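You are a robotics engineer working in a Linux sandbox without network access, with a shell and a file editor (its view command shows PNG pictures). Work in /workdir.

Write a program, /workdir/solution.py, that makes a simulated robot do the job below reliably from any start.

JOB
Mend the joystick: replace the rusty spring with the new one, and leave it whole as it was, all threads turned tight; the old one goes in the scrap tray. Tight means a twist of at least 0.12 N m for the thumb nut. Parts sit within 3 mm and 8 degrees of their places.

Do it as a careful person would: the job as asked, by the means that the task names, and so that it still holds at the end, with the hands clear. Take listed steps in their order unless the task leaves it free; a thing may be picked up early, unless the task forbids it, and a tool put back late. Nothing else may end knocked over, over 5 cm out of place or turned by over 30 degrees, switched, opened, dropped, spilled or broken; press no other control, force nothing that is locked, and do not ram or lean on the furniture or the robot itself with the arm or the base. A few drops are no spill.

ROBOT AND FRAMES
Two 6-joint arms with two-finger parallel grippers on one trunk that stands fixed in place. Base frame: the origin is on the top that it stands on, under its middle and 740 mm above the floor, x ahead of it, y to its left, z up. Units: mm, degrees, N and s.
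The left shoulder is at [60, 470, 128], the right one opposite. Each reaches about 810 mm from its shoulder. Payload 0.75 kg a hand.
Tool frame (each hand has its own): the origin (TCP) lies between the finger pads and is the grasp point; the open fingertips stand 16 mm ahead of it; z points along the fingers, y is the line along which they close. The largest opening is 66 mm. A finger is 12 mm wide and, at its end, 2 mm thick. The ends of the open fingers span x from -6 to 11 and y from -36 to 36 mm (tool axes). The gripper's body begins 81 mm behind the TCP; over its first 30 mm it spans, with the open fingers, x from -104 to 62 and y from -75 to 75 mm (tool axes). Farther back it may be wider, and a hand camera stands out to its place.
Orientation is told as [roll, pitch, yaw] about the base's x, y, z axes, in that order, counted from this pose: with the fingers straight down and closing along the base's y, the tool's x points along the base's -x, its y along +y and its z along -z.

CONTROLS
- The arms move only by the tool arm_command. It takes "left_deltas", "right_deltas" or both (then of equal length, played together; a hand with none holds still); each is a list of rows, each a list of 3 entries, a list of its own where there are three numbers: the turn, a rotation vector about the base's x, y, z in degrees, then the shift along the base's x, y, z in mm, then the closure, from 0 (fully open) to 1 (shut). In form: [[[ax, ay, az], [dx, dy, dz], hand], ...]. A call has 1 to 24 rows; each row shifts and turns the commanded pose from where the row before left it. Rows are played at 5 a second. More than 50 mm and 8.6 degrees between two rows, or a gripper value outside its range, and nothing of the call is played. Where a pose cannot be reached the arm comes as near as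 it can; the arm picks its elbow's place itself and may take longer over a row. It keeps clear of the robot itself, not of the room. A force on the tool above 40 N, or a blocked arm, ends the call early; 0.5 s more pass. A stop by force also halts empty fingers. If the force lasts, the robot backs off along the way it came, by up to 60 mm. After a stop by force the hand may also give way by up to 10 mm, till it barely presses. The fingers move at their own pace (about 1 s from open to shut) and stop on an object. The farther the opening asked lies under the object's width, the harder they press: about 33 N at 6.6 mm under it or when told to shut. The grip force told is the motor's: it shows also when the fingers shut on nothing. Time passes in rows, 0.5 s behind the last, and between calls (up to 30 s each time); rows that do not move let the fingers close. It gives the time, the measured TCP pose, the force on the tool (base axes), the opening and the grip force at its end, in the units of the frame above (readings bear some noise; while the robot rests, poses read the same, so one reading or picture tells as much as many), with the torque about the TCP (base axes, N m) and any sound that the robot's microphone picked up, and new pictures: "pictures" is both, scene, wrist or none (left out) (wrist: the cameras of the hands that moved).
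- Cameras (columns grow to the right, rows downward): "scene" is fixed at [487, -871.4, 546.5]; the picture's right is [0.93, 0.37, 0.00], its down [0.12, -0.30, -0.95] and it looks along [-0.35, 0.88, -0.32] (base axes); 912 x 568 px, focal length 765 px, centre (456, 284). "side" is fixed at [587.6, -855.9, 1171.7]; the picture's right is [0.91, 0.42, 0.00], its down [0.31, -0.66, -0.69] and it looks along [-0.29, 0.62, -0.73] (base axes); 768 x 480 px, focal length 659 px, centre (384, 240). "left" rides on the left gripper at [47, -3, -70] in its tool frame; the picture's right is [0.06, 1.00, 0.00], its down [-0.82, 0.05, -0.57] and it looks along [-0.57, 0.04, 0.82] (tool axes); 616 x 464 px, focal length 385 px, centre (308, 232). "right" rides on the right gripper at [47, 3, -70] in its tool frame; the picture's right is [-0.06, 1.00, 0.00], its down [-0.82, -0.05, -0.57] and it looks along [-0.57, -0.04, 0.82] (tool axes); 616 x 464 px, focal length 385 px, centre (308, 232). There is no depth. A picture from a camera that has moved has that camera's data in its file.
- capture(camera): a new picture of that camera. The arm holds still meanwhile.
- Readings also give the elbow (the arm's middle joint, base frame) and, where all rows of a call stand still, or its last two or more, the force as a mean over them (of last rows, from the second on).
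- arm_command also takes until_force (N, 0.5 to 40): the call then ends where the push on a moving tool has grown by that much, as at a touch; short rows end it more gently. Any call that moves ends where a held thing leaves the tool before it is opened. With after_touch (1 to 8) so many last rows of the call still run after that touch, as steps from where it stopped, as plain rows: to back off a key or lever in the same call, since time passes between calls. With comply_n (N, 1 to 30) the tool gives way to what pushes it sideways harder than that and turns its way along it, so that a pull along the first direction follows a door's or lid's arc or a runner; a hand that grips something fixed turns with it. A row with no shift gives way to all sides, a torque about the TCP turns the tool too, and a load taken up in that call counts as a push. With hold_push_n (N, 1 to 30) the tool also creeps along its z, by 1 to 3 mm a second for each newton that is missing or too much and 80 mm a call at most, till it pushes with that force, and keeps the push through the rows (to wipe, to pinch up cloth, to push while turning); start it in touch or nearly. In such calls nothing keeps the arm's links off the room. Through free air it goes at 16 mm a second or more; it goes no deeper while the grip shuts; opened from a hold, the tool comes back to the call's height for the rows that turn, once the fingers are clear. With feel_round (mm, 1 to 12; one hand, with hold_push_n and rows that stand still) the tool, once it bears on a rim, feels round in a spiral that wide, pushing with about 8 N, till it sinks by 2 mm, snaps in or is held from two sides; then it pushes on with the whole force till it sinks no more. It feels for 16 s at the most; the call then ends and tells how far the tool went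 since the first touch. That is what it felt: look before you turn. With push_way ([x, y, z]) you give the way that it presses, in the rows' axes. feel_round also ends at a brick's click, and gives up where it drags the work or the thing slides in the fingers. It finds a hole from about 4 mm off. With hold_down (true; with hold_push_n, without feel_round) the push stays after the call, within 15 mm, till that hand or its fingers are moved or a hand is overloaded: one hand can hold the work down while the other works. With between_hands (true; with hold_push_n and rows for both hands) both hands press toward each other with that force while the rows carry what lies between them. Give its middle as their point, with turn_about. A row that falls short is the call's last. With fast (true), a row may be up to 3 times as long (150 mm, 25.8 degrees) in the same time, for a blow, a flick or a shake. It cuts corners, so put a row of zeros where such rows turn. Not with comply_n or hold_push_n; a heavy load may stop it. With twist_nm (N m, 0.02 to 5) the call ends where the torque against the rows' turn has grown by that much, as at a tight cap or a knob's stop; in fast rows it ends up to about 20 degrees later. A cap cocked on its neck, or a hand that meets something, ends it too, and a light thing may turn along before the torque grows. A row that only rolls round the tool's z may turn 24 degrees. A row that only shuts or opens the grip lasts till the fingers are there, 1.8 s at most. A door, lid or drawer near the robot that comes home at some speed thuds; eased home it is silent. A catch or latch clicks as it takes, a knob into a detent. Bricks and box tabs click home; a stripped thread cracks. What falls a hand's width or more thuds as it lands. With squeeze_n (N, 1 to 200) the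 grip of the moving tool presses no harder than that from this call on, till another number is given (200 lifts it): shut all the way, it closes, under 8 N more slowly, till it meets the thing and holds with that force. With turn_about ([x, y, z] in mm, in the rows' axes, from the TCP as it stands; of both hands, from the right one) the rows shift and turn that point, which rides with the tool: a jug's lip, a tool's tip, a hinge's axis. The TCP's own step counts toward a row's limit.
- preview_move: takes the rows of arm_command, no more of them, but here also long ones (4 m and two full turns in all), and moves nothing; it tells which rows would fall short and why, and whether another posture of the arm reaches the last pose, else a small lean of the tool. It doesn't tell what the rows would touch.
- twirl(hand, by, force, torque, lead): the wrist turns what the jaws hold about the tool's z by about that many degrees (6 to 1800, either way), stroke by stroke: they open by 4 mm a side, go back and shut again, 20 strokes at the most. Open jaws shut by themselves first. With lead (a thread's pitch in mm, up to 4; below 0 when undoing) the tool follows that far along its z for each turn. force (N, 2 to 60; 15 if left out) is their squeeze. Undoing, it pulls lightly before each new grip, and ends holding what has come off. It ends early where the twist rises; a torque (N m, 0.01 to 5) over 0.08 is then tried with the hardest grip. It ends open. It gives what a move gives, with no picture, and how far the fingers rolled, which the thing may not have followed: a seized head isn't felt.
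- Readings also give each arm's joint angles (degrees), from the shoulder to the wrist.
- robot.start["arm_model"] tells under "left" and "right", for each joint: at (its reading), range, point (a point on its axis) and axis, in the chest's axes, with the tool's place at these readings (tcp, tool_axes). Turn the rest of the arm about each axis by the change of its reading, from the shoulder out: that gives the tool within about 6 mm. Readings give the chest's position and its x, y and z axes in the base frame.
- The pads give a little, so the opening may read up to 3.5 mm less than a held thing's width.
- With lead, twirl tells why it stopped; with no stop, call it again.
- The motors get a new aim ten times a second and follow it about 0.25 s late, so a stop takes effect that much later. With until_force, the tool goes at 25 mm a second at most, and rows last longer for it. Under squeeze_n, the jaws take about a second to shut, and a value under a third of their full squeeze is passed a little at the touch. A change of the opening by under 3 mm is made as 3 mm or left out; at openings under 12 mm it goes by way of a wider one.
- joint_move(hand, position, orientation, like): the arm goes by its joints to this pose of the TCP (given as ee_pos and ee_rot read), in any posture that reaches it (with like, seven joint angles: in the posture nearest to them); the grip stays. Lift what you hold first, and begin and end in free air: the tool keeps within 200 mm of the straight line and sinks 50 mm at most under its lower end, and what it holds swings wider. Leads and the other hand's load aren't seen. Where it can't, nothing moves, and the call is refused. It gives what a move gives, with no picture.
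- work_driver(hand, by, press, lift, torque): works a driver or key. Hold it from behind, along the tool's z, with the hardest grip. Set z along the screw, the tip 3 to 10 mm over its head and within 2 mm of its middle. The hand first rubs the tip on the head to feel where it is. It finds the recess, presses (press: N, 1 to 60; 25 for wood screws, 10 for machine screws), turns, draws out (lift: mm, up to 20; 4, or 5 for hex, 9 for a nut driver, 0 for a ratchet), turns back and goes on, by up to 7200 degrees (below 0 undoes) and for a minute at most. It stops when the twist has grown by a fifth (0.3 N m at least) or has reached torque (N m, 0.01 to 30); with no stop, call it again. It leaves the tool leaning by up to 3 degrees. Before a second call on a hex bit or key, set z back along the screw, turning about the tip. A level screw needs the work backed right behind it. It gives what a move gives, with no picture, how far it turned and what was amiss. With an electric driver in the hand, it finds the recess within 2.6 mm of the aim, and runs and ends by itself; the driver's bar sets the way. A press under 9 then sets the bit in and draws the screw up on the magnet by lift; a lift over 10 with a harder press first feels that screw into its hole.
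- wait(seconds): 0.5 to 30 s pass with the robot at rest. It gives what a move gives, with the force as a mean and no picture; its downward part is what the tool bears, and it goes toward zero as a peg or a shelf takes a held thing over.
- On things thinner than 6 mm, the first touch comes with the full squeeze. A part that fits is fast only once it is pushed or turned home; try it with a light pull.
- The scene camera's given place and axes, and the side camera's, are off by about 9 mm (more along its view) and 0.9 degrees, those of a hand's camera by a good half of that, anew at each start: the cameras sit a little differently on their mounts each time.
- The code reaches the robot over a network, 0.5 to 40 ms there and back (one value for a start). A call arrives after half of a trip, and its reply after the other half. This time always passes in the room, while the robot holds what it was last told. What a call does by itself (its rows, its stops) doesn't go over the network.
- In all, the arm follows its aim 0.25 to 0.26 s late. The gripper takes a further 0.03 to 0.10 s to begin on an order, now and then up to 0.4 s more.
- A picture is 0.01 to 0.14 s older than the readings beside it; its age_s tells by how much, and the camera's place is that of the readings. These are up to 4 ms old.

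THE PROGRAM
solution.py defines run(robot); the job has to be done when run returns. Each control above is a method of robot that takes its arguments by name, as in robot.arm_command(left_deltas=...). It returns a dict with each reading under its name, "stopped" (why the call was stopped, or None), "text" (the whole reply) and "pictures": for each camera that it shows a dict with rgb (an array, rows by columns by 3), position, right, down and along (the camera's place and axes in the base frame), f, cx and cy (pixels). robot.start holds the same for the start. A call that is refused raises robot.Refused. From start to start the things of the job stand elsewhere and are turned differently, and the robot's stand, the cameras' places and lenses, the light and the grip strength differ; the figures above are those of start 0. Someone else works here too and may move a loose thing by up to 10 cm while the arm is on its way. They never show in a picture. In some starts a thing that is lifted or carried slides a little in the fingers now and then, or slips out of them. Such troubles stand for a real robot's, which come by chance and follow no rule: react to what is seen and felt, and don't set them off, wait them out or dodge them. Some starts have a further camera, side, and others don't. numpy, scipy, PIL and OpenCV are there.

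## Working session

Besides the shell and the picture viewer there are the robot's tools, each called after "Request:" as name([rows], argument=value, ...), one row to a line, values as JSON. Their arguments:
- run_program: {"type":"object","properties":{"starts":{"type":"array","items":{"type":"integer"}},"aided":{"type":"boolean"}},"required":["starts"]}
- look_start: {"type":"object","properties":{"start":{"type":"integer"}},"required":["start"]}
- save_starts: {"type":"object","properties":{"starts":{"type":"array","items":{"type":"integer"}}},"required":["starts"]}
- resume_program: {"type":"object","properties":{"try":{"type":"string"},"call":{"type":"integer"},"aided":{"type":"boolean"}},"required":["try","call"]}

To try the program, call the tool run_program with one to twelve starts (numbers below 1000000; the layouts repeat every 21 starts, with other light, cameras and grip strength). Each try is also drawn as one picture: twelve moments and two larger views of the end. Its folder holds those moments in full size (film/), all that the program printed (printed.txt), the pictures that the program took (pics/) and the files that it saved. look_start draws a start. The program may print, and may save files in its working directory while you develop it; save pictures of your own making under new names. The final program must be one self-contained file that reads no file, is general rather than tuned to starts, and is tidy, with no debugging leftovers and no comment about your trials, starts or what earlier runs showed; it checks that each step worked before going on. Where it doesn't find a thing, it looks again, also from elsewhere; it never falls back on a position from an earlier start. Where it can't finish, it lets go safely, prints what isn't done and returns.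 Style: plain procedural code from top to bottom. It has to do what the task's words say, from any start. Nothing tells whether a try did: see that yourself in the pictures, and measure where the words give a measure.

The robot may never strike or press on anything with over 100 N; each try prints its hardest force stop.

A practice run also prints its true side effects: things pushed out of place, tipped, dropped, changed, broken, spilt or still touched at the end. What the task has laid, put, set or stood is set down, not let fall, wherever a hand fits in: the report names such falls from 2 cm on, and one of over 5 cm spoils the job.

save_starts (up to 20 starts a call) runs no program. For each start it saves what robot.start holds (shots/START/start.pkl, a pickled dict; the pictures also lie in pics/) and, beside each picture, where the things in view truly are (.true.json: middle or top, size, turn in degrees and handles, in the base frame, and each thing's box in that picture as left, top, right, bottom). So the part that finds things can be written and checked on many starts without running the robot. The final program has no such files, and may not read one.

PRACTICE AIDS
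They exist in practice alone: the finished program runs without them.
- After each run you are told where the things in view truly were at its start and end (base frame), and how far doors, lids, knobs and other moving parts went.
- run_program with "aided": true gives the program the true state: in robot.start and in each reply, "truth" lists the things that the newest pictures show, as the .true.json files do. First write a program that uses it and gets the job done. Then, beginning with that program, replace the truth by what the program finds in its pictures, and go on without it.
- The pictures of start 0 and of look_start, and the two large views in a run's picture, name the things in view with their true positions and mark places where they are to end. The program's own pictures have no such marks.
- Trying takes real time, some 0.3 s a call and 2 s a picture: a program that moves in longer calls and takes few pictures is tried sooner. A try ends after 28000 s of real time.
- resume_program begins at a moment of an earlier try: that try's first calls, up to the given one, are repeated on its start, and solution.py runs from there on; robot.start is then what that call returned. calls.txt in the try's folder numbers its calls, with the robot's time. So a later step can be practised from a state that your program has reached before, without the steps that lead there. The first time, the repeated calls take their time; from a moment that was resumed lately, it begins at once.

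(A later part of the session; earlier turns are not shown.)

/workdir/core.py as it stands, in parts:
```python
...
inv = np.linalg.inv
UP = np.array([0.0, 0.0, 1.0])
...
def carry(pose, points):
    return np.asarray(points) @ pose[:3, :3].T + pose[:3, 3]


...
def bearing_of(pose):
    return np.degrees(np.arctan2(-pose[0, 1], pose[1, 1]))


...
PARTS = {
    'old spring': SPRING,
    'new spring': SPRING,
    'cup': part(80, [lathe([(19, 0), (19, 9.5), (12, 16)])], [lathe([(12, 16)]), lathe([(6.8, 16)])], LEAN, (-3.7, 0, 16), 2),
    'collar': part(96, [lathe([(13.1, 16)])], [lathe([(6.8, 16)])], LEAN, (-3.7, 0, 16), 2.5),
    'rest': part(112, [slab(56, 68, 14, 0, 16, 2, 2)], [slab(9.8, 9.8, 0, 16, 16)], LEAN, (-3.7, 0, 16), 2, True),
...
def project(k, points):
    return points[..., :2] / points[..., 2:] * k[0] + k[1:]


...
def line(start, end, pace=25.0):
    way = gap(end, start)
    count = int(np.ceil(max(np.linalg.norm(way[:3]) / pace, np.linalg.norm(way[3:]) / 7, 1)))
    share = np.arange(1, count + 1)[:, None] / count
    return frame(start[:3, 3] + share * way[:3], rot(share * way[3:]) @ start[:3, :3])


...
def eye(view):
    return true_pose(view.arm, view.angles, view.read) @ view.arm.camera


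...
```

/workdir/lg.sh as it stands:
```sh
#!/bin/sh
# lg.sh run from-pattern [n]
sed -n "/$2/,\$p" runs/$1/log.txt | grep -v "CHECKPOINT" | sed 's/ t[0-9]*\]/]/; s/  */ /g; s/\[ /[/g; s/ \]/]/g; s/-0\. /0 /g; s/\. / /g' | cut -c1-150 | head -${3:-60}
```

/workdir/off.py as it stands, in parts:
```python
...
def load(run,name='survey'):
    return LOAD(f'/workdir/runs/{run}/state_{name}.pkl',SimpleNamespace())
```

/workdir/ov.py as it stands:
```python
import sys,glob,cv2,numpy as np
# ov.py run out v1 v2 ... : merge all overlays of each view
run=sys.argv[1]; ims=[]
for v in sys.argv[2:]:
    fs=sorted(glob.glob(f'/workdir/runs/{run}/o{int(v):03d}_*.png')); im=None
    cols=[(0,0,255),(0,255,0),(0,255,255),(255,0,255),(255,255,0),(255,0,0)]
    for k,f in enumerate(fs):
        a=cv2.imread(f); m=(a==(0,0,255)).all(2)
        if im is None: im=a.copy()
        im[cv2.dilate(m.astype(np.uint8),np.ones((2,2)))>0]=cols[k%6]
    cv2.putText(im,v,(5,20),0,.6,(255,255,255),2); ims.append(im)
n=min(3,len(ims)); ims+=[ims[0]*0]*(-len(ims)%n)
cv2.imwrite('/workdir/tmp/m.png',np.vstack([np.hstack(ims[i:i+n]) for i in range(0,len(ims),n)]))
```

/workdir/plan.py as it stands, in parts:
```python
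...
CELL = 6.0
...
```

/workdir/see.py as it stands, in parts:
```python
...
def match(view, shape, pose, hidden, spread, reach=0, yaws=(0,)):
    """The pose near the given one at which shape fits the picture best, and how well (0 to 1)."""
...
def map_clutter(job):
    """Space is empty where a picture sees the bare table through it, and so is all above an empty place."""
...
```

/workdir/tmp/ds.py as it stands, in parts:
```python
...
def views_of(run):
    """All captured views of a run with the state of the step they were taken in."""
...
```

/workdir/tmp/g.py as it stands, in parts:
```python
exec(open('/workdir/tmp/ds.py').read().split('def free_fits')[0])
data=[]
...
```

```bash
cd /workdir && ./lg.sh 038_start19 "===== install nut" 75; ls runs/038_start19/pics | head -5; ls runs/038_start19/pics | wc -l
```

```text
[l c877 v117] ===== install nut
[l c883 v118] spot nut [0.92, 0.94] [0.4 0.3 1.1 0 0 0.]
[l c889 v118] closed on nut width 19.8 miss [-0.2 0 0.9 -0.1 -0.2 0.1] F [0.2 -0.7 2.8]
[l c891 v119] hold nut [0.83, 0.8] [-0.1 -0.1 -0.1 0.2 0 0.]
[l c898 v120] hold nut [0.91, 0.89] [0 -0.2 0.2 0.1 0 0.]
[l c898 v120] stick 226 [0.87, 0.87] [0.6 -1.2 -0.4 -0.1 0.1 -0.5]
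[l c901 v121] hold nut [0.88, 0.88] [0 0.2 -0.3 0 0 0.]
[l c901 v121] stick 205 [0.87, 0.87] [-0.4 0 -0.5 -0.1 0.1 -0.]
[l c904 v121] down 250.0 [0.4 0.6 2.5 -0.2 0 0.1] F [-1.2 4.6 -4.9]
[l c907 v122] hold nut [0.88, 0.89] [0 -0.2 0.3 0 0 0.]
[l c907 v122] stick 202 [0.86, 0.86] [0.2 0 -0.6 -0.1 0.1 -0.1]
[l c913 v122] down 250.0 [0.8 0 -0.8 0.3 0 2.5] F [-0.5 8.8 -5.2]
[l c914 v122] down 242.5 [-0.1 -0.5 -3.4 0.4 0.3 2.5] F [2.3 -9 3.3]
[l c915 v122] down 226.0 [-0.6 0.1 0.8 -0.3 -0.1 -0.1] F [2 -8.6 6.2]
[l c923 v123] stick 243 [0.83, 0.84] [-0.1 1 -0.7 0.1 0.2 -0.1]
[l c923 v123] inspect nut q 0.72 [1.1 -0.3 7.3 0.2 -0.1 0.1]
[l c927 v123] nut grip miss [0.4 -0.8 -0.4 0.1 0 0.1] width 19.8 z 245.1
[l c928 v123] stroke 0 turned -320 width 19.8 T [0.01, -0.04, 0.15] F [-1.8 1 2.5]
[l c932 v124] stick 239 [0.87, 0.87] [-0.3 -0.1 -0.8 0 0.2 0.1]
[l c932 v124] inspect nut q 0.71 [1.5 -0.4 6.8 0.2 -0.1 -0.1]
[l c936 v124] nut grip miss [-0.4 -0.2 -0.2 0.4 0 -0.] width 19.8 z 244.6
[l c937 v124] stroke 1 turned -319 width 19.5 T [0.05, 0.08, 0.14] F [-1.1 -3 4.4]
[l c941 v125] stick 240 [0.81, 0.81] [-0.1 0 -0.8 0 0.2 0.1]
[l c941 v125] inspect nut q 0.63 [1.7 -0.4 5.8 0.2 0 -0.1]
[l c945 v125] nut grip miss [0 -0.7 -0.6 0.2 -0.3 0.] width 19.5 z 244.2
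[l c946 v125] stroke 2 turned -320 width 19.5 T [0.05, -0.04, 0.1] F [-0.2 -3.2 1.4]
[l c950 v126] stick 227 [0.84, 0.84] [-0.2 0.1 -0.6 0 0.2 -0.2]
[l c950 v126] inspect nut q 0.73 [1.1 -0.3 4.6 0.1 0 0.2]
[l c954 v126] nut grip miss [0.7 0.2 0.1 0.1 0 -0.] width 19.8 z 243.8
[l c955 v126] stroke 3 turned -320 width 19.8 T [0.15, 0.13, 0.13] F [1.1 -6.4 6.4]
[l c959 v127] stick 231 [0.87, 0.87] [0.2 0.2 -0.5 0 0.2 0.1]
[l c959 v127] inspect nut q 0.70 [1.3 -0.3 4 0.1 0 -0.1]
[l c963 v127] nut grip miss [0.2 -0.6 -0.9 0 0 0.] width 19.8 z 245.8
[l c964 v127] stroke 4 turned -320 width 19.5 T [0.22, 0.18, 0.13] F [-0.3 -5.3 5.6]
[l c968 v128] stick 241 [0.87, 0.87] [0.1 -0.2 -0.7 0 0.2 -0.1]
[l c968 v128] inspect nut q 0.69 [1.5 -0.4 3.5 0.2 0 0.1]
[l c973 v128] nut grip miss [-0.4 0.1 0.5 0 0.1 -0.1] width 19.5 z 242.4
[l c974 v128] stroke 5 turned -320 width 19.5 T [0.27, -0.02, 0.18] F [-1.9 -3.4 5.3]
[l c978 v129] stick 227 [0.24, 0.87] [-1.9 2 -0.7 0 0.2 -1.5]
[l c978 v129] inspect nut q 0.76 [1.1 -0.3 2 0.2 0 1.5]
[l c985 v129] nut grip miss [-0.4 -0.3 -0.2 0 0.1 -0.1] width 19.8 z 241.8
[l c986 v129] !! stopped in row 23 (left hand): the held thing left the tool; the commanded pose is now the measured [] [149.9 108.1 239.4] [-0.2 -2.3
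[l c986 v129] stroke 6 turned -320 width 0.0 T [0.07, 0.05, 0.02] F [-0.2 -2.3 0.3]
[l c990 v130] stick 253 [0.08, 0.08] [0.6 -0.1 -0.1 0 0 -0.6]
[l c990 v130] inspect nut FAILED q 0.06
[l c992 v131] stick 265 [0.05, 0.14] [-5.9 2.8 0.5 0 0 -2.1]
[l c992 v131] inspect nut FAILED q 0.16
[l c994 v132] stick 300 [0.07, 0.12] [-0.2 -0.1 0.1 0 0 -0.1]
[l c994 v132] inspect nut FAILED q 0.20
[l c995 v132] TROUBLE the nut could not be gripped
[l c1002 v133] stick 296 [0.15, 0.21] [0.5 0 0.3 0 0.1 -1.]
[l c1008 v134] moved stick q 0.87 [-14.1 -16.3 -1.8 -0.1 0 5.]
[l c1008 v134] hunted joystick [-14.1 -16.3 0 0 0 5.]
[l c1014 v135] stick 323 [0.93, 0.93] [0.6 0 -0.9 -0.1 0 -0.1]
[l c1022 v136] stick 276 [0.86, 0.86] [-0.8 1 -1.2 -0.1 0 -0.]
[l c1022 v136] inspect nut q 0.74 [1.7 1 2.1 0 0.1 0.]
[l c1031 v136] nut grip miss [-0.5 -0.1 -0.5 0.1 0.3 0.1] width 19.5 z 242.1
[l c1032 v136] stroke 0 width 19.5 T [-0.11, 0.1, -0.15] F [0.8 -3.1 7.8]
[l c1036 v137] stick 285 [0.89, 0.88] [-0.2 0.1 -0.9 -0.1 0 0.]
[l c1036 v137] inspect nut q 0.74 [1.2 0.8 2.2 0 0.2 -0.]
[l c1045 v137] nut grip miss [0.5 -1.4 -0.9 -0.1 -0.1 0.2] width 19.8 z 243.1
[l c1046 v137] stroke 1 width 19.8 T [0.29, 0.04, -0.13] F [1.2 -2.8 4.2]
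[l c1050 v138] stick 268 [0.52, 0.87] [1.7 2.7 -1 -0.1 0 1.6]
[l c1050 v138] inspect nut q 0.81 [1.3 0.7 3.2 0 0.1 -1.6]
[l c1053 v138] nut grip miss [-0.1 -0.6 -0.6 0.5 0.2 0.4] width 19.8 z 243.4
[l c1054 v138] stroke 2 width 19.8 T [0.22, -0.03, -0.12] F [0.8 -3.1 3.8]
[l c1058 v139] stick 274 [0.8, 0.84] [1.8 1.9 -1 0.1 0 1.9]
[l c1058 v139] inspect nut q 0.81 [1.2 0.8 4.7 0 0 -1.9]
[l c1063 v139] nut grip miss [-0.2 0.7 -0.3 0.1 0 0.2] width 19.5 z 244.7
[l c1064 v139] stroke 3 width 19.5 T [0.27, 0.19, -0.15] F [1 -2.3 5.7]
[l c1068 v140] stick 273 [0.91, 0.91] [-0.1 0.5 -1.1 -0.1 0 -0.1]
[l c1068 v140] inspect nut q 0.81 [1.4 0.8 5.2 0 0.1 0.1]
[l c1075 v140] nut grip miss [0.1 0.4 0 0.1 0.1 0.1] width 19.8 z 244.0
[l c1076 v140] stroke 4 width 19.8 T [0.2, 0.2, -0.1] F [1.7 -5.4 6.8]
[l c1080 v141] stick 259 [0.91, 0.92] [0 -0.1 -0.9 -0.1 0.1 0.1]
000_left.json
000_left.png
000_right.json
000_right.png
000_scene.json
334
```

```bash
cd /workdir && grep -n -B14 -A8 "56 N" runs/038_start38/log.txt | sed 's/  */ /g' | cut -c1-260
```

```text
83-[l c243 v36 t319] nut grip miss [-0.5 -0.1 0.5 -0. -0.2 0.1] width 19.6 z 243.7
84-[l c244 v36 t323] stroke 6 width 19.6 T [-0.07, -0.1, -0.08] F [ 2.1 -0.5 2.1]
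85-[l c248 v37 t328] stick 253 [0.6, 0.92] [ 0.7 2.9 -0.2 -0. 0.1 1.5]
86-[l c248 v37 t328] inspect nut q 0.86 [ 1.1 0.4 7.7 0. -0. -1.5]
87-[l c251 v37 t332] nut grip miss [ 0. -0.6 0.7 -0.1 -0.1 0.3] width 19.9 z 244.1
88-[l c252 v37 t335] stroke 7 width 19.9 T [0.14, 0.1, -0.09] F [ 3.5 -6. 3.9]
89-[l c253 v37 t336] pull 2.5 lead [-1.1 -2. 10.6] F [-0.6 7.2 -6.4]
90-[l c254 v37 t337] pull 5.0 lead [-0.8 -2.3 10.1] F [-0.6 6.8 -6.2]
91-[l c255 v37 t338] pull 9.5 lead [-0.6 -2.5 8.2] F [-1.4 7.9 -6.2]
92-[l c257 v38 t338] hold nut [0.86, 0.88] [-0.1 -2. 0.7 0.2 -0. 0. ]
93-[l c257 v38 t338] stick 253 [0.92, 0.92] [-1. 2. -0.8 0. -0. -0.4]
94-[l c258 v38 t341] up 260.1 [ 0.2 1. -1. 0.4 0. -0.3] F [-1.7 8.2 -5.7]
95-[l c265 v39 t352] hold nut [0.83, 0.92] [-0.1 -0. 0.3 0.9 0. 0. ]
96-[l c267 v39 t355] set down nut [ 0. 1.4 0.5 0.2 0.1 -0.2] F [ 0.5 5.3 19.4]
97:[l c268 v39 t356] !! stopped in row 1 (left hand): the force on the tool passed its limit at 56 N (the readings are from [] [ 48.3 257.6 17.3] [ 1.2 0.7 -0.2]
98-[l c271 v40 t359] spot nut [0.97, 0.97] [ 1.1 1.1 2. -0. 0. -0. ]
99-[l c271 v40 t359] ===== remove head
100-CHECKPOINT remove_head call 271
101-[l c277 v41 t365] stick 266 [0.95, 0.95] [ 0.3 1.6 -0.6 0.1 -0. -0.4]
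102-[l c280 v42 t368] stick 368 [0.88, 0.88] [ 0.1 0. -0.5 0.1 0. 0.1]
103-[l c284 v42 t373] closed on head width 43.0 miss [-0. 0.5 0.6 -0.1 0. 0.1] F [0. 1.3 0.6]
104-[l c285 v42 t374] pull 1.8 lead [0.3 0.9 8.9] F [-1.4 4.1 -4.5]
105-[l c286 v42 t374] pull 5.8 lead [0.6 1. 8.5] F [-0.7 5.1 -5.4]
```

```bash
cd /workdir && cat off.py tmp/ds.py tmp/crop.py tmp/inject.py ed.py; ./lg.sh 038_start25 "===== remove head" 40
```

```text
import json,glob,pickle,time
for f in ('core','plan','see','task','dbg'): exec(open(f'/workdir/{f}.py').read())
LOG=lambda *a:None
DBG.save=False
def arms_of(s):
    rb=SimpleNamespace(start=pickle.load(open(f'/workdir/shots/{s}/start.pkl','rb')))
    return [make_arm(rb,h) for h in('left','right')]
def load(run,name='survey'):
    return LOAD(f'/workdir/runs/{run}/state_{name}.pkl',SimpleNamespace())
exec(open('/workdir/off.py').read())
import os
def views_of(run):
    """All captured views of a run with the state of the step they were taken in."""
    d=f'/workdir/runs/{run}'
    L=pickle.load(open(d+'/log.pkl','rb'))
    caps=[(int(l.split()[0]),float(l.split()[1])) for l in open(d+'/calls.txt') if 'capture' in l]
    pics=sorted((f for f in glob.glob(d+'/pics/*.png') if not os.path.basename(f).startswith('000')),key=lambda f:int(os.path.basename(f).split('_')[0]))
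    job=load(run); out=[]
    for v,((n,t),f) in enumerate(zip(caps,pics)):
        hand=os.path.basename(f).split('_')[1][:-4]
        if hand not in('left','right'): continue
        r=[c for c in L if c['time_s']<=t+0.05 and c['hand']==hand][-1]
        arm=[a for a in job.arms if a.hand==hand][0]
        meta=json.load(open(f[:-3]+'json')); rgb=cv2.imread(f)[:,:,::-1].copy()
        turn=Rotation.from_euler('xyz',r[hand+'_ee_rot'],degrees=True).as_matrix()
        out.append(SimpleNamespace(number=v,call=n,arm=arm,rgb=rgb,k=lens(meta),angles=np.array(r[hand+'_joint angles'])[JOINTS],read=frame(r[hand+'_ee_pos'],turn@TOOL_DOWN),width=r[hand+'_gripper_width'],load=None,held=None,aim=r['aim'],force=r[hand+'_ft_force']))
    return job,out
def free_fits(run):
    job,views=views_of(run); views={v.number:v for v in views}
    stacked=['old spring']+ORDER; J=job.places['joystick']; rows=[]; name=None; heldv=set(); insp=set()
    lines=open(f'/workdir/runs/{run}/log.txt').read().split('\n')
    for l in lines:
        m=re.match(r'\[\w c\d+ v(\d+) t\d+\] (hold|inspect) ',l)
        if m: (heldv if m[2]=='hold' else insp).add(int(m[1]))
    for l in lines:
        if l.startswith('CHECKPOINT') and 'survey' not in l and 'failed' not in l:
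            st=load(run,l.split()[1]); stacked=st.stacked; J=st.places['joystick']; step,name=l.split()[1].rsplit('_',1); name=name.replace('spring',' spring')
        m=re.match(r'\[\w c\d+ v(\d+) t\d+\] (stick \d|sight)',l)
        if not m or int(m[1]) not in views: continue
        v=views[int(m[1])]; v.image=contrast(v.rgb); S=list(stacked); hidden=finger_shade(v)
        if v.number in heldv or v.number in insp:
            S=[s for s in S if s!=name]
            if v.number in heldv: P=true_pose(v.arm,v.angles,v.read,v.arm.offsets); P=P@inv(grasp(name,90))
            else: P=raised(J,227 if name=='nut' else PARTS[name].seat)
            hidden=shade(v,[carry(inv(eye(v))@P,PARTS[name].hull)],22,hidden)
        shape=[c-150*UP for c in stick_shape(S)]
        pose,q=match(v,shape,raised(J,150),hidden,[8,8,8,1,1,3],24)
        pose,q=match(v,shape,pose,hidden,[8,8,8,3,3,3],0)
        n=len(contours(v,[carry(inv(eye(v))@pose,c) for c in shape],hidden)[0])
        rows.append(dict(v=v.number,hand=v.arm.hand,name=name,angles=v.angles,read=v.read,seen=inv(eye(v))@pose,pose=pose,q=q,n=n,held=v.number in heldv,aim=v.aim,width=v.width))
        v.image=None
    for a in job.arms: a.robot=None
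    pickle.dump((job.arms,rows),open(f'/workdir/tmp/ff_{run}.pkl','wb'))
    return rows
if __name__=='__main__':
    for run in sys.argv[1:]: free_fits(run)
import sys,glob,cv2,numpy as np
# crop.py run:view ...  -> raw + overlay crops round the fingertips
ims=[]
for a in sys.argv[1:]:
    run,v=a.split(':'); fs=sorted(glob.glob(f'/workdir/runs/{run}/o{int(v):03d}_*.png'))
    cols=[(0,0,255),(0,255,0),(0,255,255),(255,0,255),(255,255,0),(255,0,0)]; im=None
    for k,f in enumerate(fs):
        a_=cv2.imread(f); m=(a_==(0,0,255)).all(2)
        if im is None: im=cv2.resize(a_[80:330,180:430],None,fx=2,fy=2,interpolation=cv2.INTER_CUBIC)
        for y,x in zip(*np.nonzero(m[80:330,180:430])): im[2*y:2*y+2,2*x:2*x+2]=cols[k%6]
    cv2.putText(im,a,(5,20),0,.6,(255,255,255),2); ims.append(im)
n=min(3,len(ims)); ims+=[ims[0]*0]*(-len(ims)%n)
cv2.imwrite('/workdir/tmp/m.png',np.vstack([np.hstack(ims[i:i+n]) for i in range(0,len(ims),n)]))
_check_hold, _inspect, _lower = check_hold, inspect, lower
FAULTS = {('hold', 'grip'): 1, ('hold', 'nut'): 1, ('inspect', 'rest'): 1, ('lower', 'head'): 1}
def fault(key):
    FAULTS[key] = FAULTS.get(key, 0) - 1
    return FAULTS[key] == 0
def drop(arm):
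    SAY(arm, 'INJECT drop', arm.load, held_height(arm))
    name, arm.load = arm.load, None
    jaws(arm, arm.width + 8); command(arm, [np.zeros(6)] * 2)
    move(arm, raised(arm.pose, 25 if held_height(arm) < 100 else 45), pace=8); jaws(arm, 0); arm.load = name
def check_hold(job, view):
    _check_hold(job, view)
    if fault(('hold', view.arm.load)): drop(view.arm)
def inspect(job, arm, name):
    return None if fault(('inspect', name)) else _inspect(job, arm, name)
def lower(job, arm, goal, end):
    if fault(('lower', arm.load)):
        _lower(job, arm, goal, 222); drop(arm)
    _lower(job, arm, goal, end)
import re
def sub(f, old, new, count=1):
    s=open('/workdir/'+f).read()
    assert s.count(old)>=1, ('missing', f, old[:80])
    assert count!=1 or s.count(old)==1, ('many', f, old[:80])
    open('/workdir/'+f,'w').write(s.replace(old,new))
def func(f, name, new):
    s=open('/workdir/'+f).read()
    m=re.search(r'^def %s\(.*?(?=\n\n\n|\Z)'%name, s, re.S|re.M); assert m,(f,name)
    tail=s[m.end():] or '\n'
    if not new.strip(): tail=tail.lstrip('\n')
    open('/workdir/'+f,'w').write(s[:m.start()]+new.strip('\n')+tail)
[l c281 v40] ===== remove head
[l c287 v41] stick 274 [0.94, 0.94] [1.2 -0.3 -0.5 0 0 -0.1]
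[l c291 v42] stick 382 [0.87, 0.86] [-0.1 -0.1 -0.6 0 0.1 0.]
[l c294 v42] closed on head width 42.9 miss [-0.1 0.4 -1.2 0.1 0 -0.1] F [0.8 -6.7 1.8]
[l c295 v42] pull 2.6 lead [2.4 -1.4 11.4] F [-0.7 0.2 -6.4]
[l c296 v42] pull 4.8 lead [2.3 -1 12.2] F [-0.7 -0.2 -6.1]
[l c297 v42] pull 7.5 lead [2.1 -0.9 12.5] F [0.6 -0.3 -6.]
[l c299 v43] hold head [0.77, 0.78] [-0.2 0 -0.3 0.4 0.1 -0.]
[l c299 v43] stick 150 [0.93, 0.92] [0.1 -0.1 -1.1 0 -0.1 -0.1]
[l c300 v43] up 222.7 [0.5 -1.1 -2.5 0 0 -0.] F [-2.4 9.7 -6.]
[l c301 v43] up 247.1 [0.5 -0.8 0.6 -0.1 0 0.1] F [-3.4 8.9 -6.7]
[l c302 v43] up 260.2 [0.2 0.2 -1.2 0 0 0.] F [-2.1 8.9 -7.5]
[l c305 v43] !! stopped in row 6 (left hand): the held thing left the tool; the commanded pose is now the measured o ['heard: thud, thud'] [149.1 42.2
[l c305 v43] TROUBLE the head slipped out of the fingers
[l c305 v43] SLIPPED head [147.2 43.1 253.7] width 0.0
[l c313 v44] hint v44 [346.4 -231.7 0.] q 0.96 merit 0.79 [345.5 -230 -0.6] 161
[l c313 v44] hunted head [198.3 -273 0 0 0 -92.5]
[l c313 v44] ===== remove grip
[l c319 v45] stick 274 [0.96, 0.96] [0 0.3 -0.9 0 0 -0.]
[l c323 v46] stick 513 [0.84, 0.84] [0.3 -0.1 -0.7 0 0.1 -0.]
[l c328 v46] closed on grip width 28.7 miss [-0.2 -0.2 -1.2 0.1 0 -0.1] F [0.1 -3.9 3.8]
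[l c329 v46] pull 1.7 lead [2.8 -2 3.7] F [-1.5 3 -7.5]
[l c330 v46] pull 3.6 lead [3 -2 5.1] F [-1.3 2.7 -6.7]
[l c331 v46] pull 3.6 lead [2.9 -2 8.1] F [-0.3 -0.7 -6.8]
[l c332 v46] pull 7.1 lead [2.9 -1.9 7.6] F [0.3 -0.3 -6.6]
[l c334 v47] hold grip [0.97, 0.97] [-0.7 -0.3 -0.7 0.1 -0.1 0.1]
[l c334 v47] stick 327 [0.91, 0.91] [-0.5 -0.1 -0.7 0 0.1 0.]
[l c335 v47] up 159.8 [-0.2 -0.2 -0.3 -0.2 0 -0.] F [-0.1 -0.2 -5.9]
[l c336 v47] up 187.1 [-0.1 -0.4 -2.4 0 0 -0.] F [-1.1 3.8 -5.6]
[l c337 v47] up 214.1 [0.1 -0.8 -2 0.3 0.1 0.] F [-1.7 9.4 -8.2]
[l c338 v47] up 239.2 [-0.1 0.2 -0.1 -0.1 -0.2 0.] F [-2.1 9 -7.7]
[l c339 v47] up 260.0 [-0.5 2.1 -1 -0.1 -0.2 0.1] F [-2.3 11.4 -7.9]
[l c345 v48] hold grip [0.83, 0.85] [-0.1 -0.1 0.4 -0.1 0 0.]
[l c347 v48] set down grip [1.5 -0.1 -0.2 -0.1 -0.2 0.1] F [1 -1.9 6.8]
[l c351 v49] spot grip [0.9, 0.9] [0 -0.1 -0.5 0.5 0.4 -0.]
[l c351 v49] ===== remove rest
[l c357 v50] stick 365 [0.92, 0.92] [-0.8 0.1 -1 0.1 0 0.1]
[l c361 v51] stick 567 [0.94, 0.94] [-0.2 0.1 -1 0.1 0 -0.1]
[l c366 v51] closed on rest width 54.8 miss [-0.8 0.3 0.3 -0.2 0.2 -0.1] F [2.5 -0.6 -0.2]
[l c367 v51] pull 0.0 lead [0.6 -4.5 4.8] F [1.2 0 -3.5]
```

```bash
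cd /workdir && ./lg.sh 038_start28 "===== install grip" 22; grep -h "set down" runs/038_*/log.txt | sed 's/.*set down //; s/\[/ /g; s/\]/ /g' | awk '{n=$1; if ($1=="old"||$1=="new") n="spring"; s[n]=s[n]" "$NF} END {for (k in s) print k, s[k]}'; ls runs/038_start28 | grep -v "^o[0-9]" | head -40
```

```text
[l c877 v107] ===== install grip
[l c886 v108] spot grip [0.03, 0.1] [-0.5 -0.6 -0.4 0 0 -0.1]
[l c891 v109] spot grip [0.0, 0.15] [63.8 1.2 0 0 0.1 0.7]
[l c895 v110] spot grip [0.02, 0.43] [-62.7 51.9 0.3 -0.1 0 -0.4]
[l c895 v110] hunted grip [-62.7 51.9 0 0 0 -0.4]
[l c903 v111] spot grip [0.22, 0.24] [-0.6 -0.1 -0.1 0 0 -0.3]
[l c908 v112] spot grip [0.48, 0.5] [-0.5 -0.1 -0.1 -0.1 0 0.1]
[l c908 v112] hunted grip [-0.5 -0.1 0 0 0 0.1]
[l c914 v113] spot grip [0.24, 0.28] [-0.1 0 0.4 0 0 -0.1]
[l c919 v114] spot grip [0.5, 0.39] [-0.4 -0.2 0 0 0 0.1]
[l c919 v114] hunted grip [-0.4 -0.2 0 0 0 0.1]
[l c925 v115] spot grip [0.21, 0.23] [-0.2 0.2 -0.1 0 0 -0.4]
[l c930 v116] spot grip [0.48, 0.43] [0.2 0.2 -0.3 -0.1 0 0.1]
[l c930 v116] hunted grip [0.2 0.2 0 0 0 0.1]
[l c936 v117] spot grip [0.21, 0.31] [-0.7 0.4 1.1 0 0 -7.6]
[l c941 v118] spot grip [0.5, 0.37] [0.2 0.2 -0.3 -0.1 0 0.]
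[l c941 v118] hunted grip [0.2 0.2 0 0 0 0.]
[l c947 v119] spot grip [0.21, 0.26] [-0.2 0 0.2 0 0 0.]
[l c952 v120] spot grip [0.43, 0.48] [-0.3 -0.2 0.1 0 0 -0.1]
[l c952 v120] hunted grip [-0.3 -0.2 0 0 0 -0.1]
[l c958 v121] spot grip [0.26, 0.33] [-0.6 0.9 0.8 0 0 -8.5]
[l c963 v122] spot grip [0.5, 0.5] [-0.2 -0.1 -0.2 0 0 0.]
cap  6.9 3.3 0.8 5.8 3.4 5.3 6.4 9.8 6.9 2. 1.6 7.4
nut  10.4 6.6 2.8 8.4 6.4 3.8 5.8 7.2 7.9 2. 6.6 3.2 19.4
rest  2.5 3.9 3.4 3.8 4.8 8.7 3.6 5.5 2.3 5.3 2.4 3.6
cup  1.6 4.2 4.5 7.4 5. 4.9 9.8 7.8 3.6 4.5 3.9 4.8
spring  27. 2.9 2.9 9.2 4.1 3.1 4.7 2.6 3.4 3.3 1.8 3.6 5.3 3.2 4.8
head  10.2 8.9 12.3 6.1 7.1 2. 9.3 3.2 5.2 6.9 8.7 6.7 -1.9 7. 8.3 1.9
collar  1.9 2.3 5.7 7.1 3. 5.1 2.3 1.9 2.6 4. 2.5 9.3
grip  2.9 3.9 1. 6.7 2.9 5.1 6.8 6.5 5.6 1.4 13.2 1.6 15.1
calls.txt
film
film.png
log.pkl
log.txt
pics
printed.txt
solution.py
state_failed.pkl
state_install_collar.pkl
state_install_cup.pkl
state_install_grip.pkl
state_install_newspring.pkl
state_install_rest.pkl
state_make_room_newspring.pkl
state_remove_cap.pkl
state_remove_collar.pkl
state_remove_cup.pkl
state_remove_grip.pkl
state_remove_head.pkl
state_remove_nut.pkl
state_remove_oldspring.pkl
state_remove_rest.pkl
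state_survey.pkl
```

```bash
cd /workdir && ./lg.sh 038_start25 "===== install head" 22; python3 ov.py 038_start25 44 $(grep -A6 "===== install head" runs/038_start25/log.txt | grep -o " v[0-9]*" | tr -d ' v' | sort -un | sed -n '2,3p') $(grep "whole" runs/038_start25/log.txt | grep -o " v[0-9]*" | tr -d ' v')
```

```text
[l c782 v102] ===== install head
[r c798 v103] spot head [0.8, 0.81] [0.2 1.2 -0.5 0.1 0.1 -1.2]
[r c801 v103] closed on head width 42.9 miss [0 0.4 1.1 0.2 0.1 0.6] F [0 0.5 0.8]
[r c803 v104] hold head [0.94, 0.94] [0.5 0.2 0.3 0.1 0.1 -0.2]
[r c803 v104] no route to [201.6 -58.9 75.2] -110 room [61.2 -57.6]
[r c803 v104] no route to [219.6 -58.9 75.2] -110 room [61.2 -111.5]
[r c803 v104] no route to [237.6 -58.9 75.2] -110 room [61.2 -43.8]
[r c803 v104] no route to [201.6 -76.9 75.2] -110 room [61.2 -83.]
[r c803 v104] no route to [183.6 -76.9 75.2] -110 room [61.2 -5.2]
[r c803 v104] no route to [219.6 -76.9 75.2] -110 room [61.2 -82.4]
[r c810 v105] hold head [0.96, 0.97] [-0.1 0.2 0.3 0.3 0 -0.2]
[r c814 v105] set down head [-0.5 0.7 1.3 0.4 0 -0.2] F [0.3 1.4 2.]
[r c819 v106] spot head [0.78, 0.78] [-0.2 0 -1 0.1 0.1 -0.6]
[r c829 v107] spot head [0.82, 0.82] [0 1.1 0.2 0 0.1 0.3]
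[r c837 v107] closed on head width 42.9 miss [-0.9 0 0.2 -0.1 -0.1 0.3] F [-0.7 -2.1 0.2]
[r c839 v108] hold head [0.8, 0.79] [-0.3 0 0.2 0.3 -0.1 0.]
[r c843 v109] hold head [0.65, 0.64] [0 0 -0.1 0 -0.1 0.1]
[r c845 v109] set down head [0.6 0.8 0.5 0.2 -0.1 0.] F [1.1 3.5 9.3]
[r c850 v110] spot head [0.79, 0.79] [0.1 0 0 0 0.1 -0.]
[l c865 v111] spot head [0.81, 0.81] [-0.6 -1 -1 0.1 0 -0.1]
[l c872 v111] closed on head width 42.9 miss [0.7 -0.3 0.1 -0.2 -0.1 0.4] F [1.9 -3.1 -0.1]
[l c874 v112] hold head [0.91, 0.9] [-0.2 -1.4 0.1 -0.3 0 -0.3]
```

View /workdir/tmp/m.png

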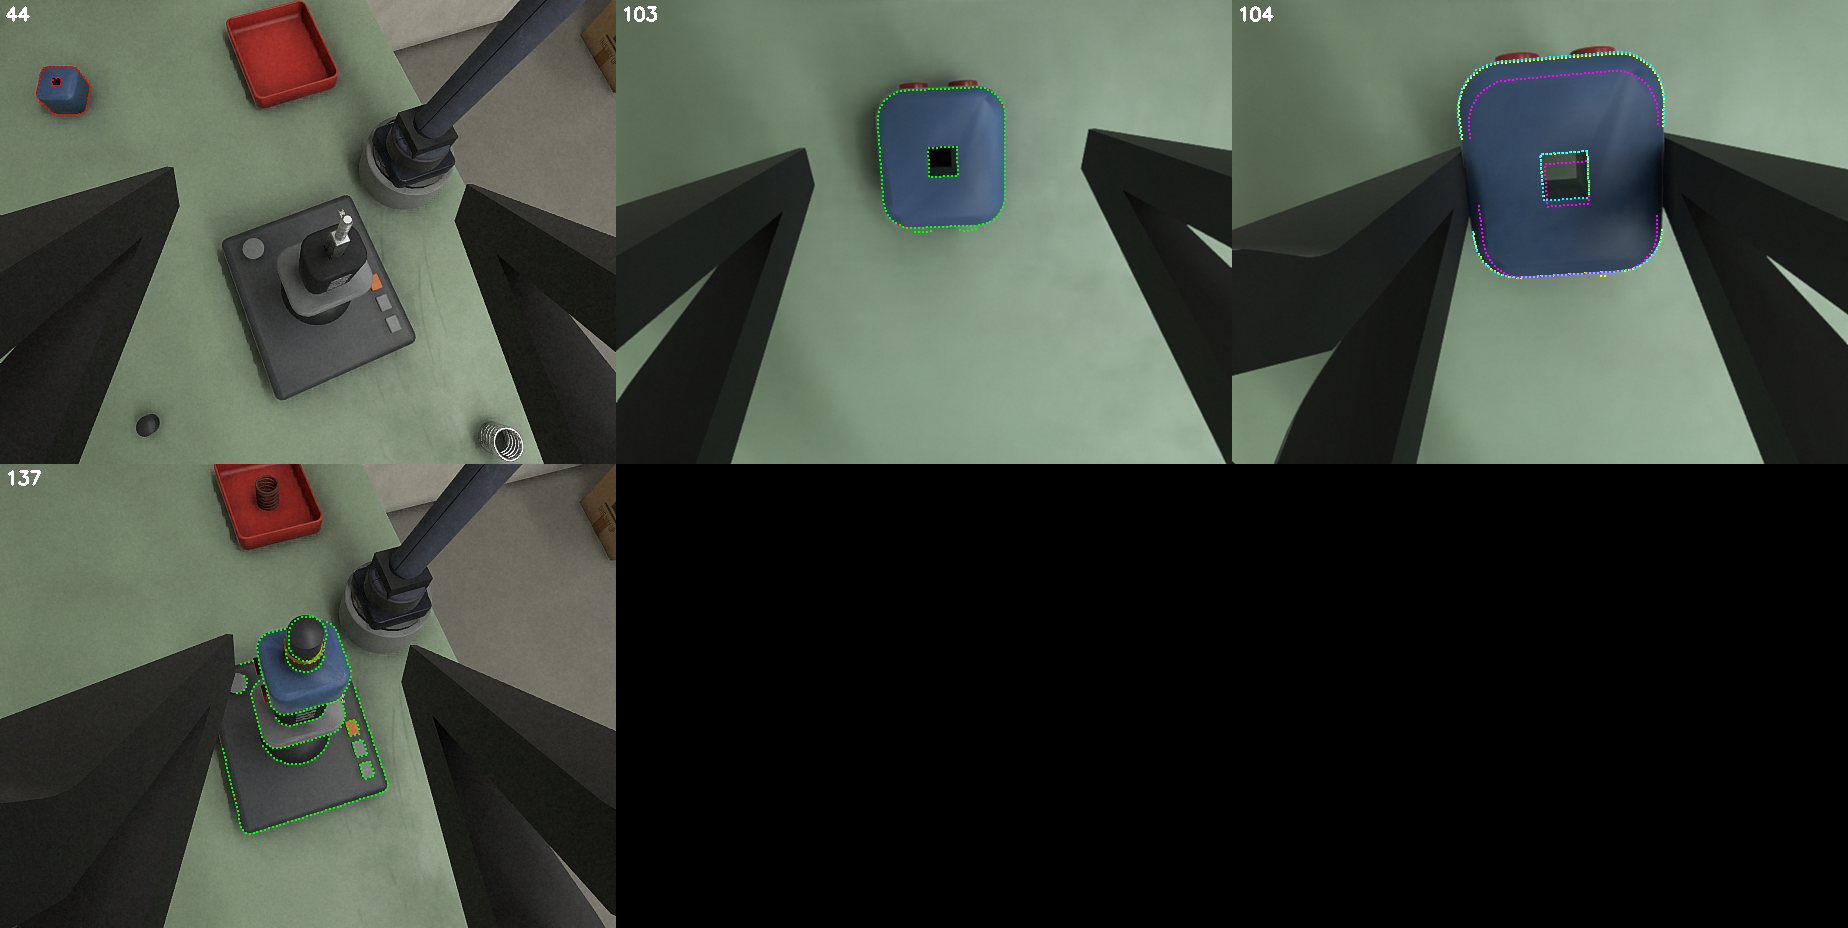

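```bash
cd /workdir && cat > tmp/gal.py <<'EOF'
exec(open('/workdir/tmp/ds.py').read().split("if __name__")[0])
run=sys.argv[1]
job,views=views_of(run); views={v.number:v for v in views}
st=load(run,'install_newspring')
print({k:(p[:3,3].round(),round(bearing_of(p))) for k,p in st.places.items()})
J=job.places['joystick']
ims=[]
def crop(v,p,r):
    own=carry(inv(eye(v)),p); c=project(v.k,own); R=r*v.k[0]/own[2]
    M=np.array([[130/R,0,130-130/R*c[0]],[0,130/R,130-130/R*c[1]]])
    im=cv2.warpAffine(v.rgb,M,(260,260),flags=cv2.INTER_CUBIC)
    im=(255*(im/255.)**0.6).astype(np.uint8)[:,:,::-1].copy(); cv2.putText(im,str(v.number),(5,20),0,.6,(255,255,255),2); return im
for v,pose in job.arms[0].sightings+job.arms[1].sightings[:3]:
    ims.append(crop(v,J[:3,3]+180*UP,85))
ims=ims[:10]
for l in open(f'/workdir/runs/{run}/log.txt'):
    m=re.match(r'\[\w c\d+ v(\d+) t\d+\] spot (cap|nut|grip|rest|collar|cup|head) ',l)
    if m and len(ims)<15 and m[2] not in('head','collar'): ims.append(crop(views[int(m[1])],st.places[m[2]][:3,3]+PARTS[m[2]].top/2*UP,PARTS[m[2]].radius*1.2+PARTS[m[2]].top/4))
n=5; ims+=[ims[0]*0]*(-len(ims)%n)
cv2.imwrite('/workdir/tmp/m.png',np.vstack([np.hstack(ims[i:i+n]) for i in range(0,len(ims),n)]))
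EOF
python3 tmp/gal.py 038_start20; python3 - <<'EOF'
import json
t=json.load(open('/workdir/shots/20/pics/000_scene.true.json'))
for x in (t if isinstance(t,list) else t.get('things',t)): print(json.dumps(x)[:200])
EOF
```

```text
{'joystick': (array([151., 100.,   0.]), -90), 'tray': (array([  81., -201.,    0.]), 90), 'new spring': (array([198., 290.,   0.]), 0), 'cap': (array([276., 107.,   0.]), -80), 'nut': (array([276., 234.,  -0.]), 160), 'head': (array([ 96., 252.,  -0.]), 160), 'grip': (array([ 24., 125.,   0.]), -60), 'rest': (array([491., 143.,   0.]), 120), 'collar': (array([295., -91.,   0.]), -20), 'cup': (array([295., -18.,   0.]), -40), 'old spring': (array([  80., -202.,    4.]), -90)}
{"name": "new spring", "centre": [196.0, 292.0, 15.0], "size": [30.0, 30.0, 30.0], "yaw": -113.0, "tilt": 0, "foot_top_z": [0.0, 30.0], "box": [318, 444, 341, 474]}
{"name": "spring cup", "centre": [150.0, 100.0, 88.0], "size": [38.0, 38.0, 16.0], "yaw": -90.0, "tilt": 0, "foot_top_z": [80.0, 96.0], "box": [450, 385, 477, 401]}
{"name": "spacer collar", "centre": [150.0, 100.0, 104.0], "size": [28.0, 28.0, 16.0], "yaw": -90.0, "tilt": 0, "foot_top_z": [96.0, 112.0], "box": [454, 384, 473, 389]}
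{"name": "hand rest", "centre": [150.0, 100.0, 120.0], "size": [56.0, 68.0, 16.0], "yaw": -90.0, "tilt": 0, "foot_top_z": [112.0, 128.0], "box": [438, 357, 490, 387]}
{"name": "rubber grip", "centre": [150.0, 100.0, 158.0], "size": [32.0, 40.0, 60.0], "yaw": -90.0, "tilt": 0, "foot_top_z": [128.0, 188.0], "box": [449, 327, 479, 371]}
{"name": "stick head", "centre": [148.0, 100.0, 204.0], "size": [44.0, 51.0, 32.0], "yaw": -90.0, "tilt": 0, "foot_top_z": [188.0, 220.0], "box": [445, 300, 485, 333]}
{"name": "thumb nut", "centre": [150.0, 100.0, 229.0], "size": [21.0, 21.0, 16.0], "yaw": -90.0, "tilt": 0, "foot_top_z": [221.0, 237.0], "box": [457, 292, 473, 305]}
{"name": "end cap", "centre": [150.0, 100.0, 246.0], "size": [18.0, 18.0, 16.0], "yaw": -90.0, "tilt": 0, "foot_top_z": [238.0, 254.0], "box": [459, 280, 472, 294]}
{"name": "rusty spring", "centre": [150.0, 100.0, 65.0], "size": [30.0, 30.0, 30.0], "yaw": -90.0, "tilt": 0, "foot_top_z": [50.0, 80.0], "box": [453, 399, 474, 418]}
{"name": "scrap", "top": [80.0, -200.0, 4.0], "size": [124.0, 104.0], "yaw": -90.0}
{"name": "joystick leaflet", "centre": [397.0, 443.0, 133.0], "size": [420.0, 193.0, 265.0], "yaw": -76.0, "tilt": 0, "foot_top_z": [0.0, 265.0], "box": [0, 230, 331, 529]}
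{"name": "pliers", "centre": [453.0, -443.0, 8.0], "size": [173.0, 40.0, 16.0], "yaw": -75.0, "tilt": 1, "foot_top_z": [-2.0, 17.0], "handles": [[450.0, -402.0, 7.0]], "box": [571, 291, 607, 320]}
{"name": "torch", "centre": [600.0, -400.0, 22.0], "size": [167.0, 44.0, 44.0], "yaw": -100.0, "tilt": 0, "foot_top_z": [0.0, 44.0], "handles": [[603.0, -377.0, 18.0]], "box": [497, 269, 566, 297]}
```

View /workdir/tmp/m.png

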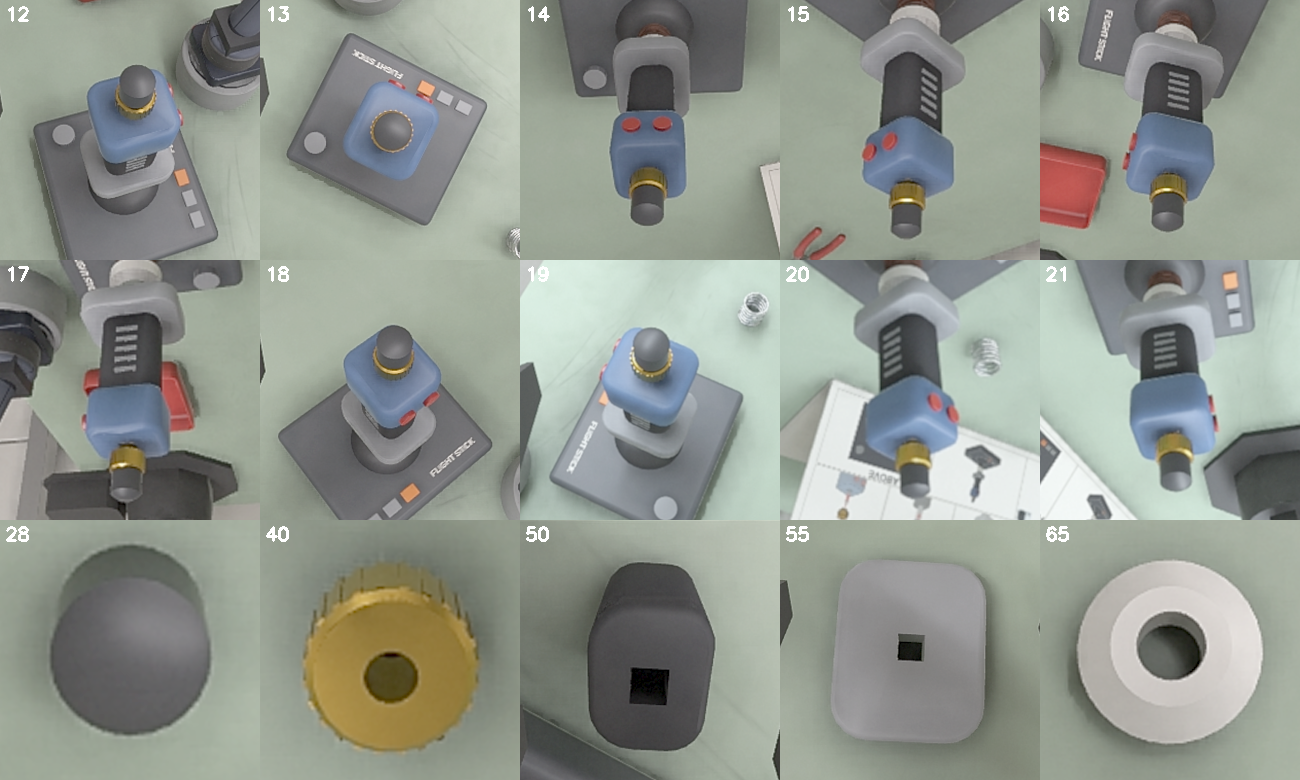

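```bash
cd /workdir && cat > tmp/cm.py <<'EOF'
exec(open('/workdir/off.py').read())
ims=[]
for a in sys.argv[1:]:
    run,state=a.split(':'); job=load(run,state)
    if state=='survey': map_clutter(job)
    h=(job.clutter==0).sum(2)*CELL
    im=cv2.applyColorMap(np.clip(h/282*255,0,255).astype(np.uint8),cv2.COLORMAP_JET); im[h==0]=255
    if hasattr(job,'bare'): im[(h==0)&(job.bare==0)]=190
    im=cv2.resize(im,None,fx=3,fy=3,interpolation=cv2.INTER_NEAREST)
    px=lambda p:(int((p[1]+630)/2),int((p[0]+210)/2))
    for n,p in job.places.items():
        cv2.polylines(im,[cv2.convexHull(np.array([px(q) for q in carry(p,PARTS[n].hull)]))],True,(0,120,0),1); cv2.putText(im,n,px(p[:3,3]),0,.4,(0,0,0),1)
    cv2.line(im,px((0,-630)),px((0,630)),(0,0,0),1); cv2.putText(im,a,(5,400),0,.6,(0,0,0),2)
    ims.append(im)
n=min(2,len(ims)); ims+=[ims[0]*0]*(-len(ims)%n)
cv2.imwrite('/workdir/tmp/m.png',np.vstack([np.hstack(ims[i:i+n]) for i in range(0,len(ims),n)]))
EOF
python3 tmp/cm.py 038_start28:failed 038_start21:install_newspring 038_start25:install_newspring 038_start38:install_newspring
```

```text
(no output)
```

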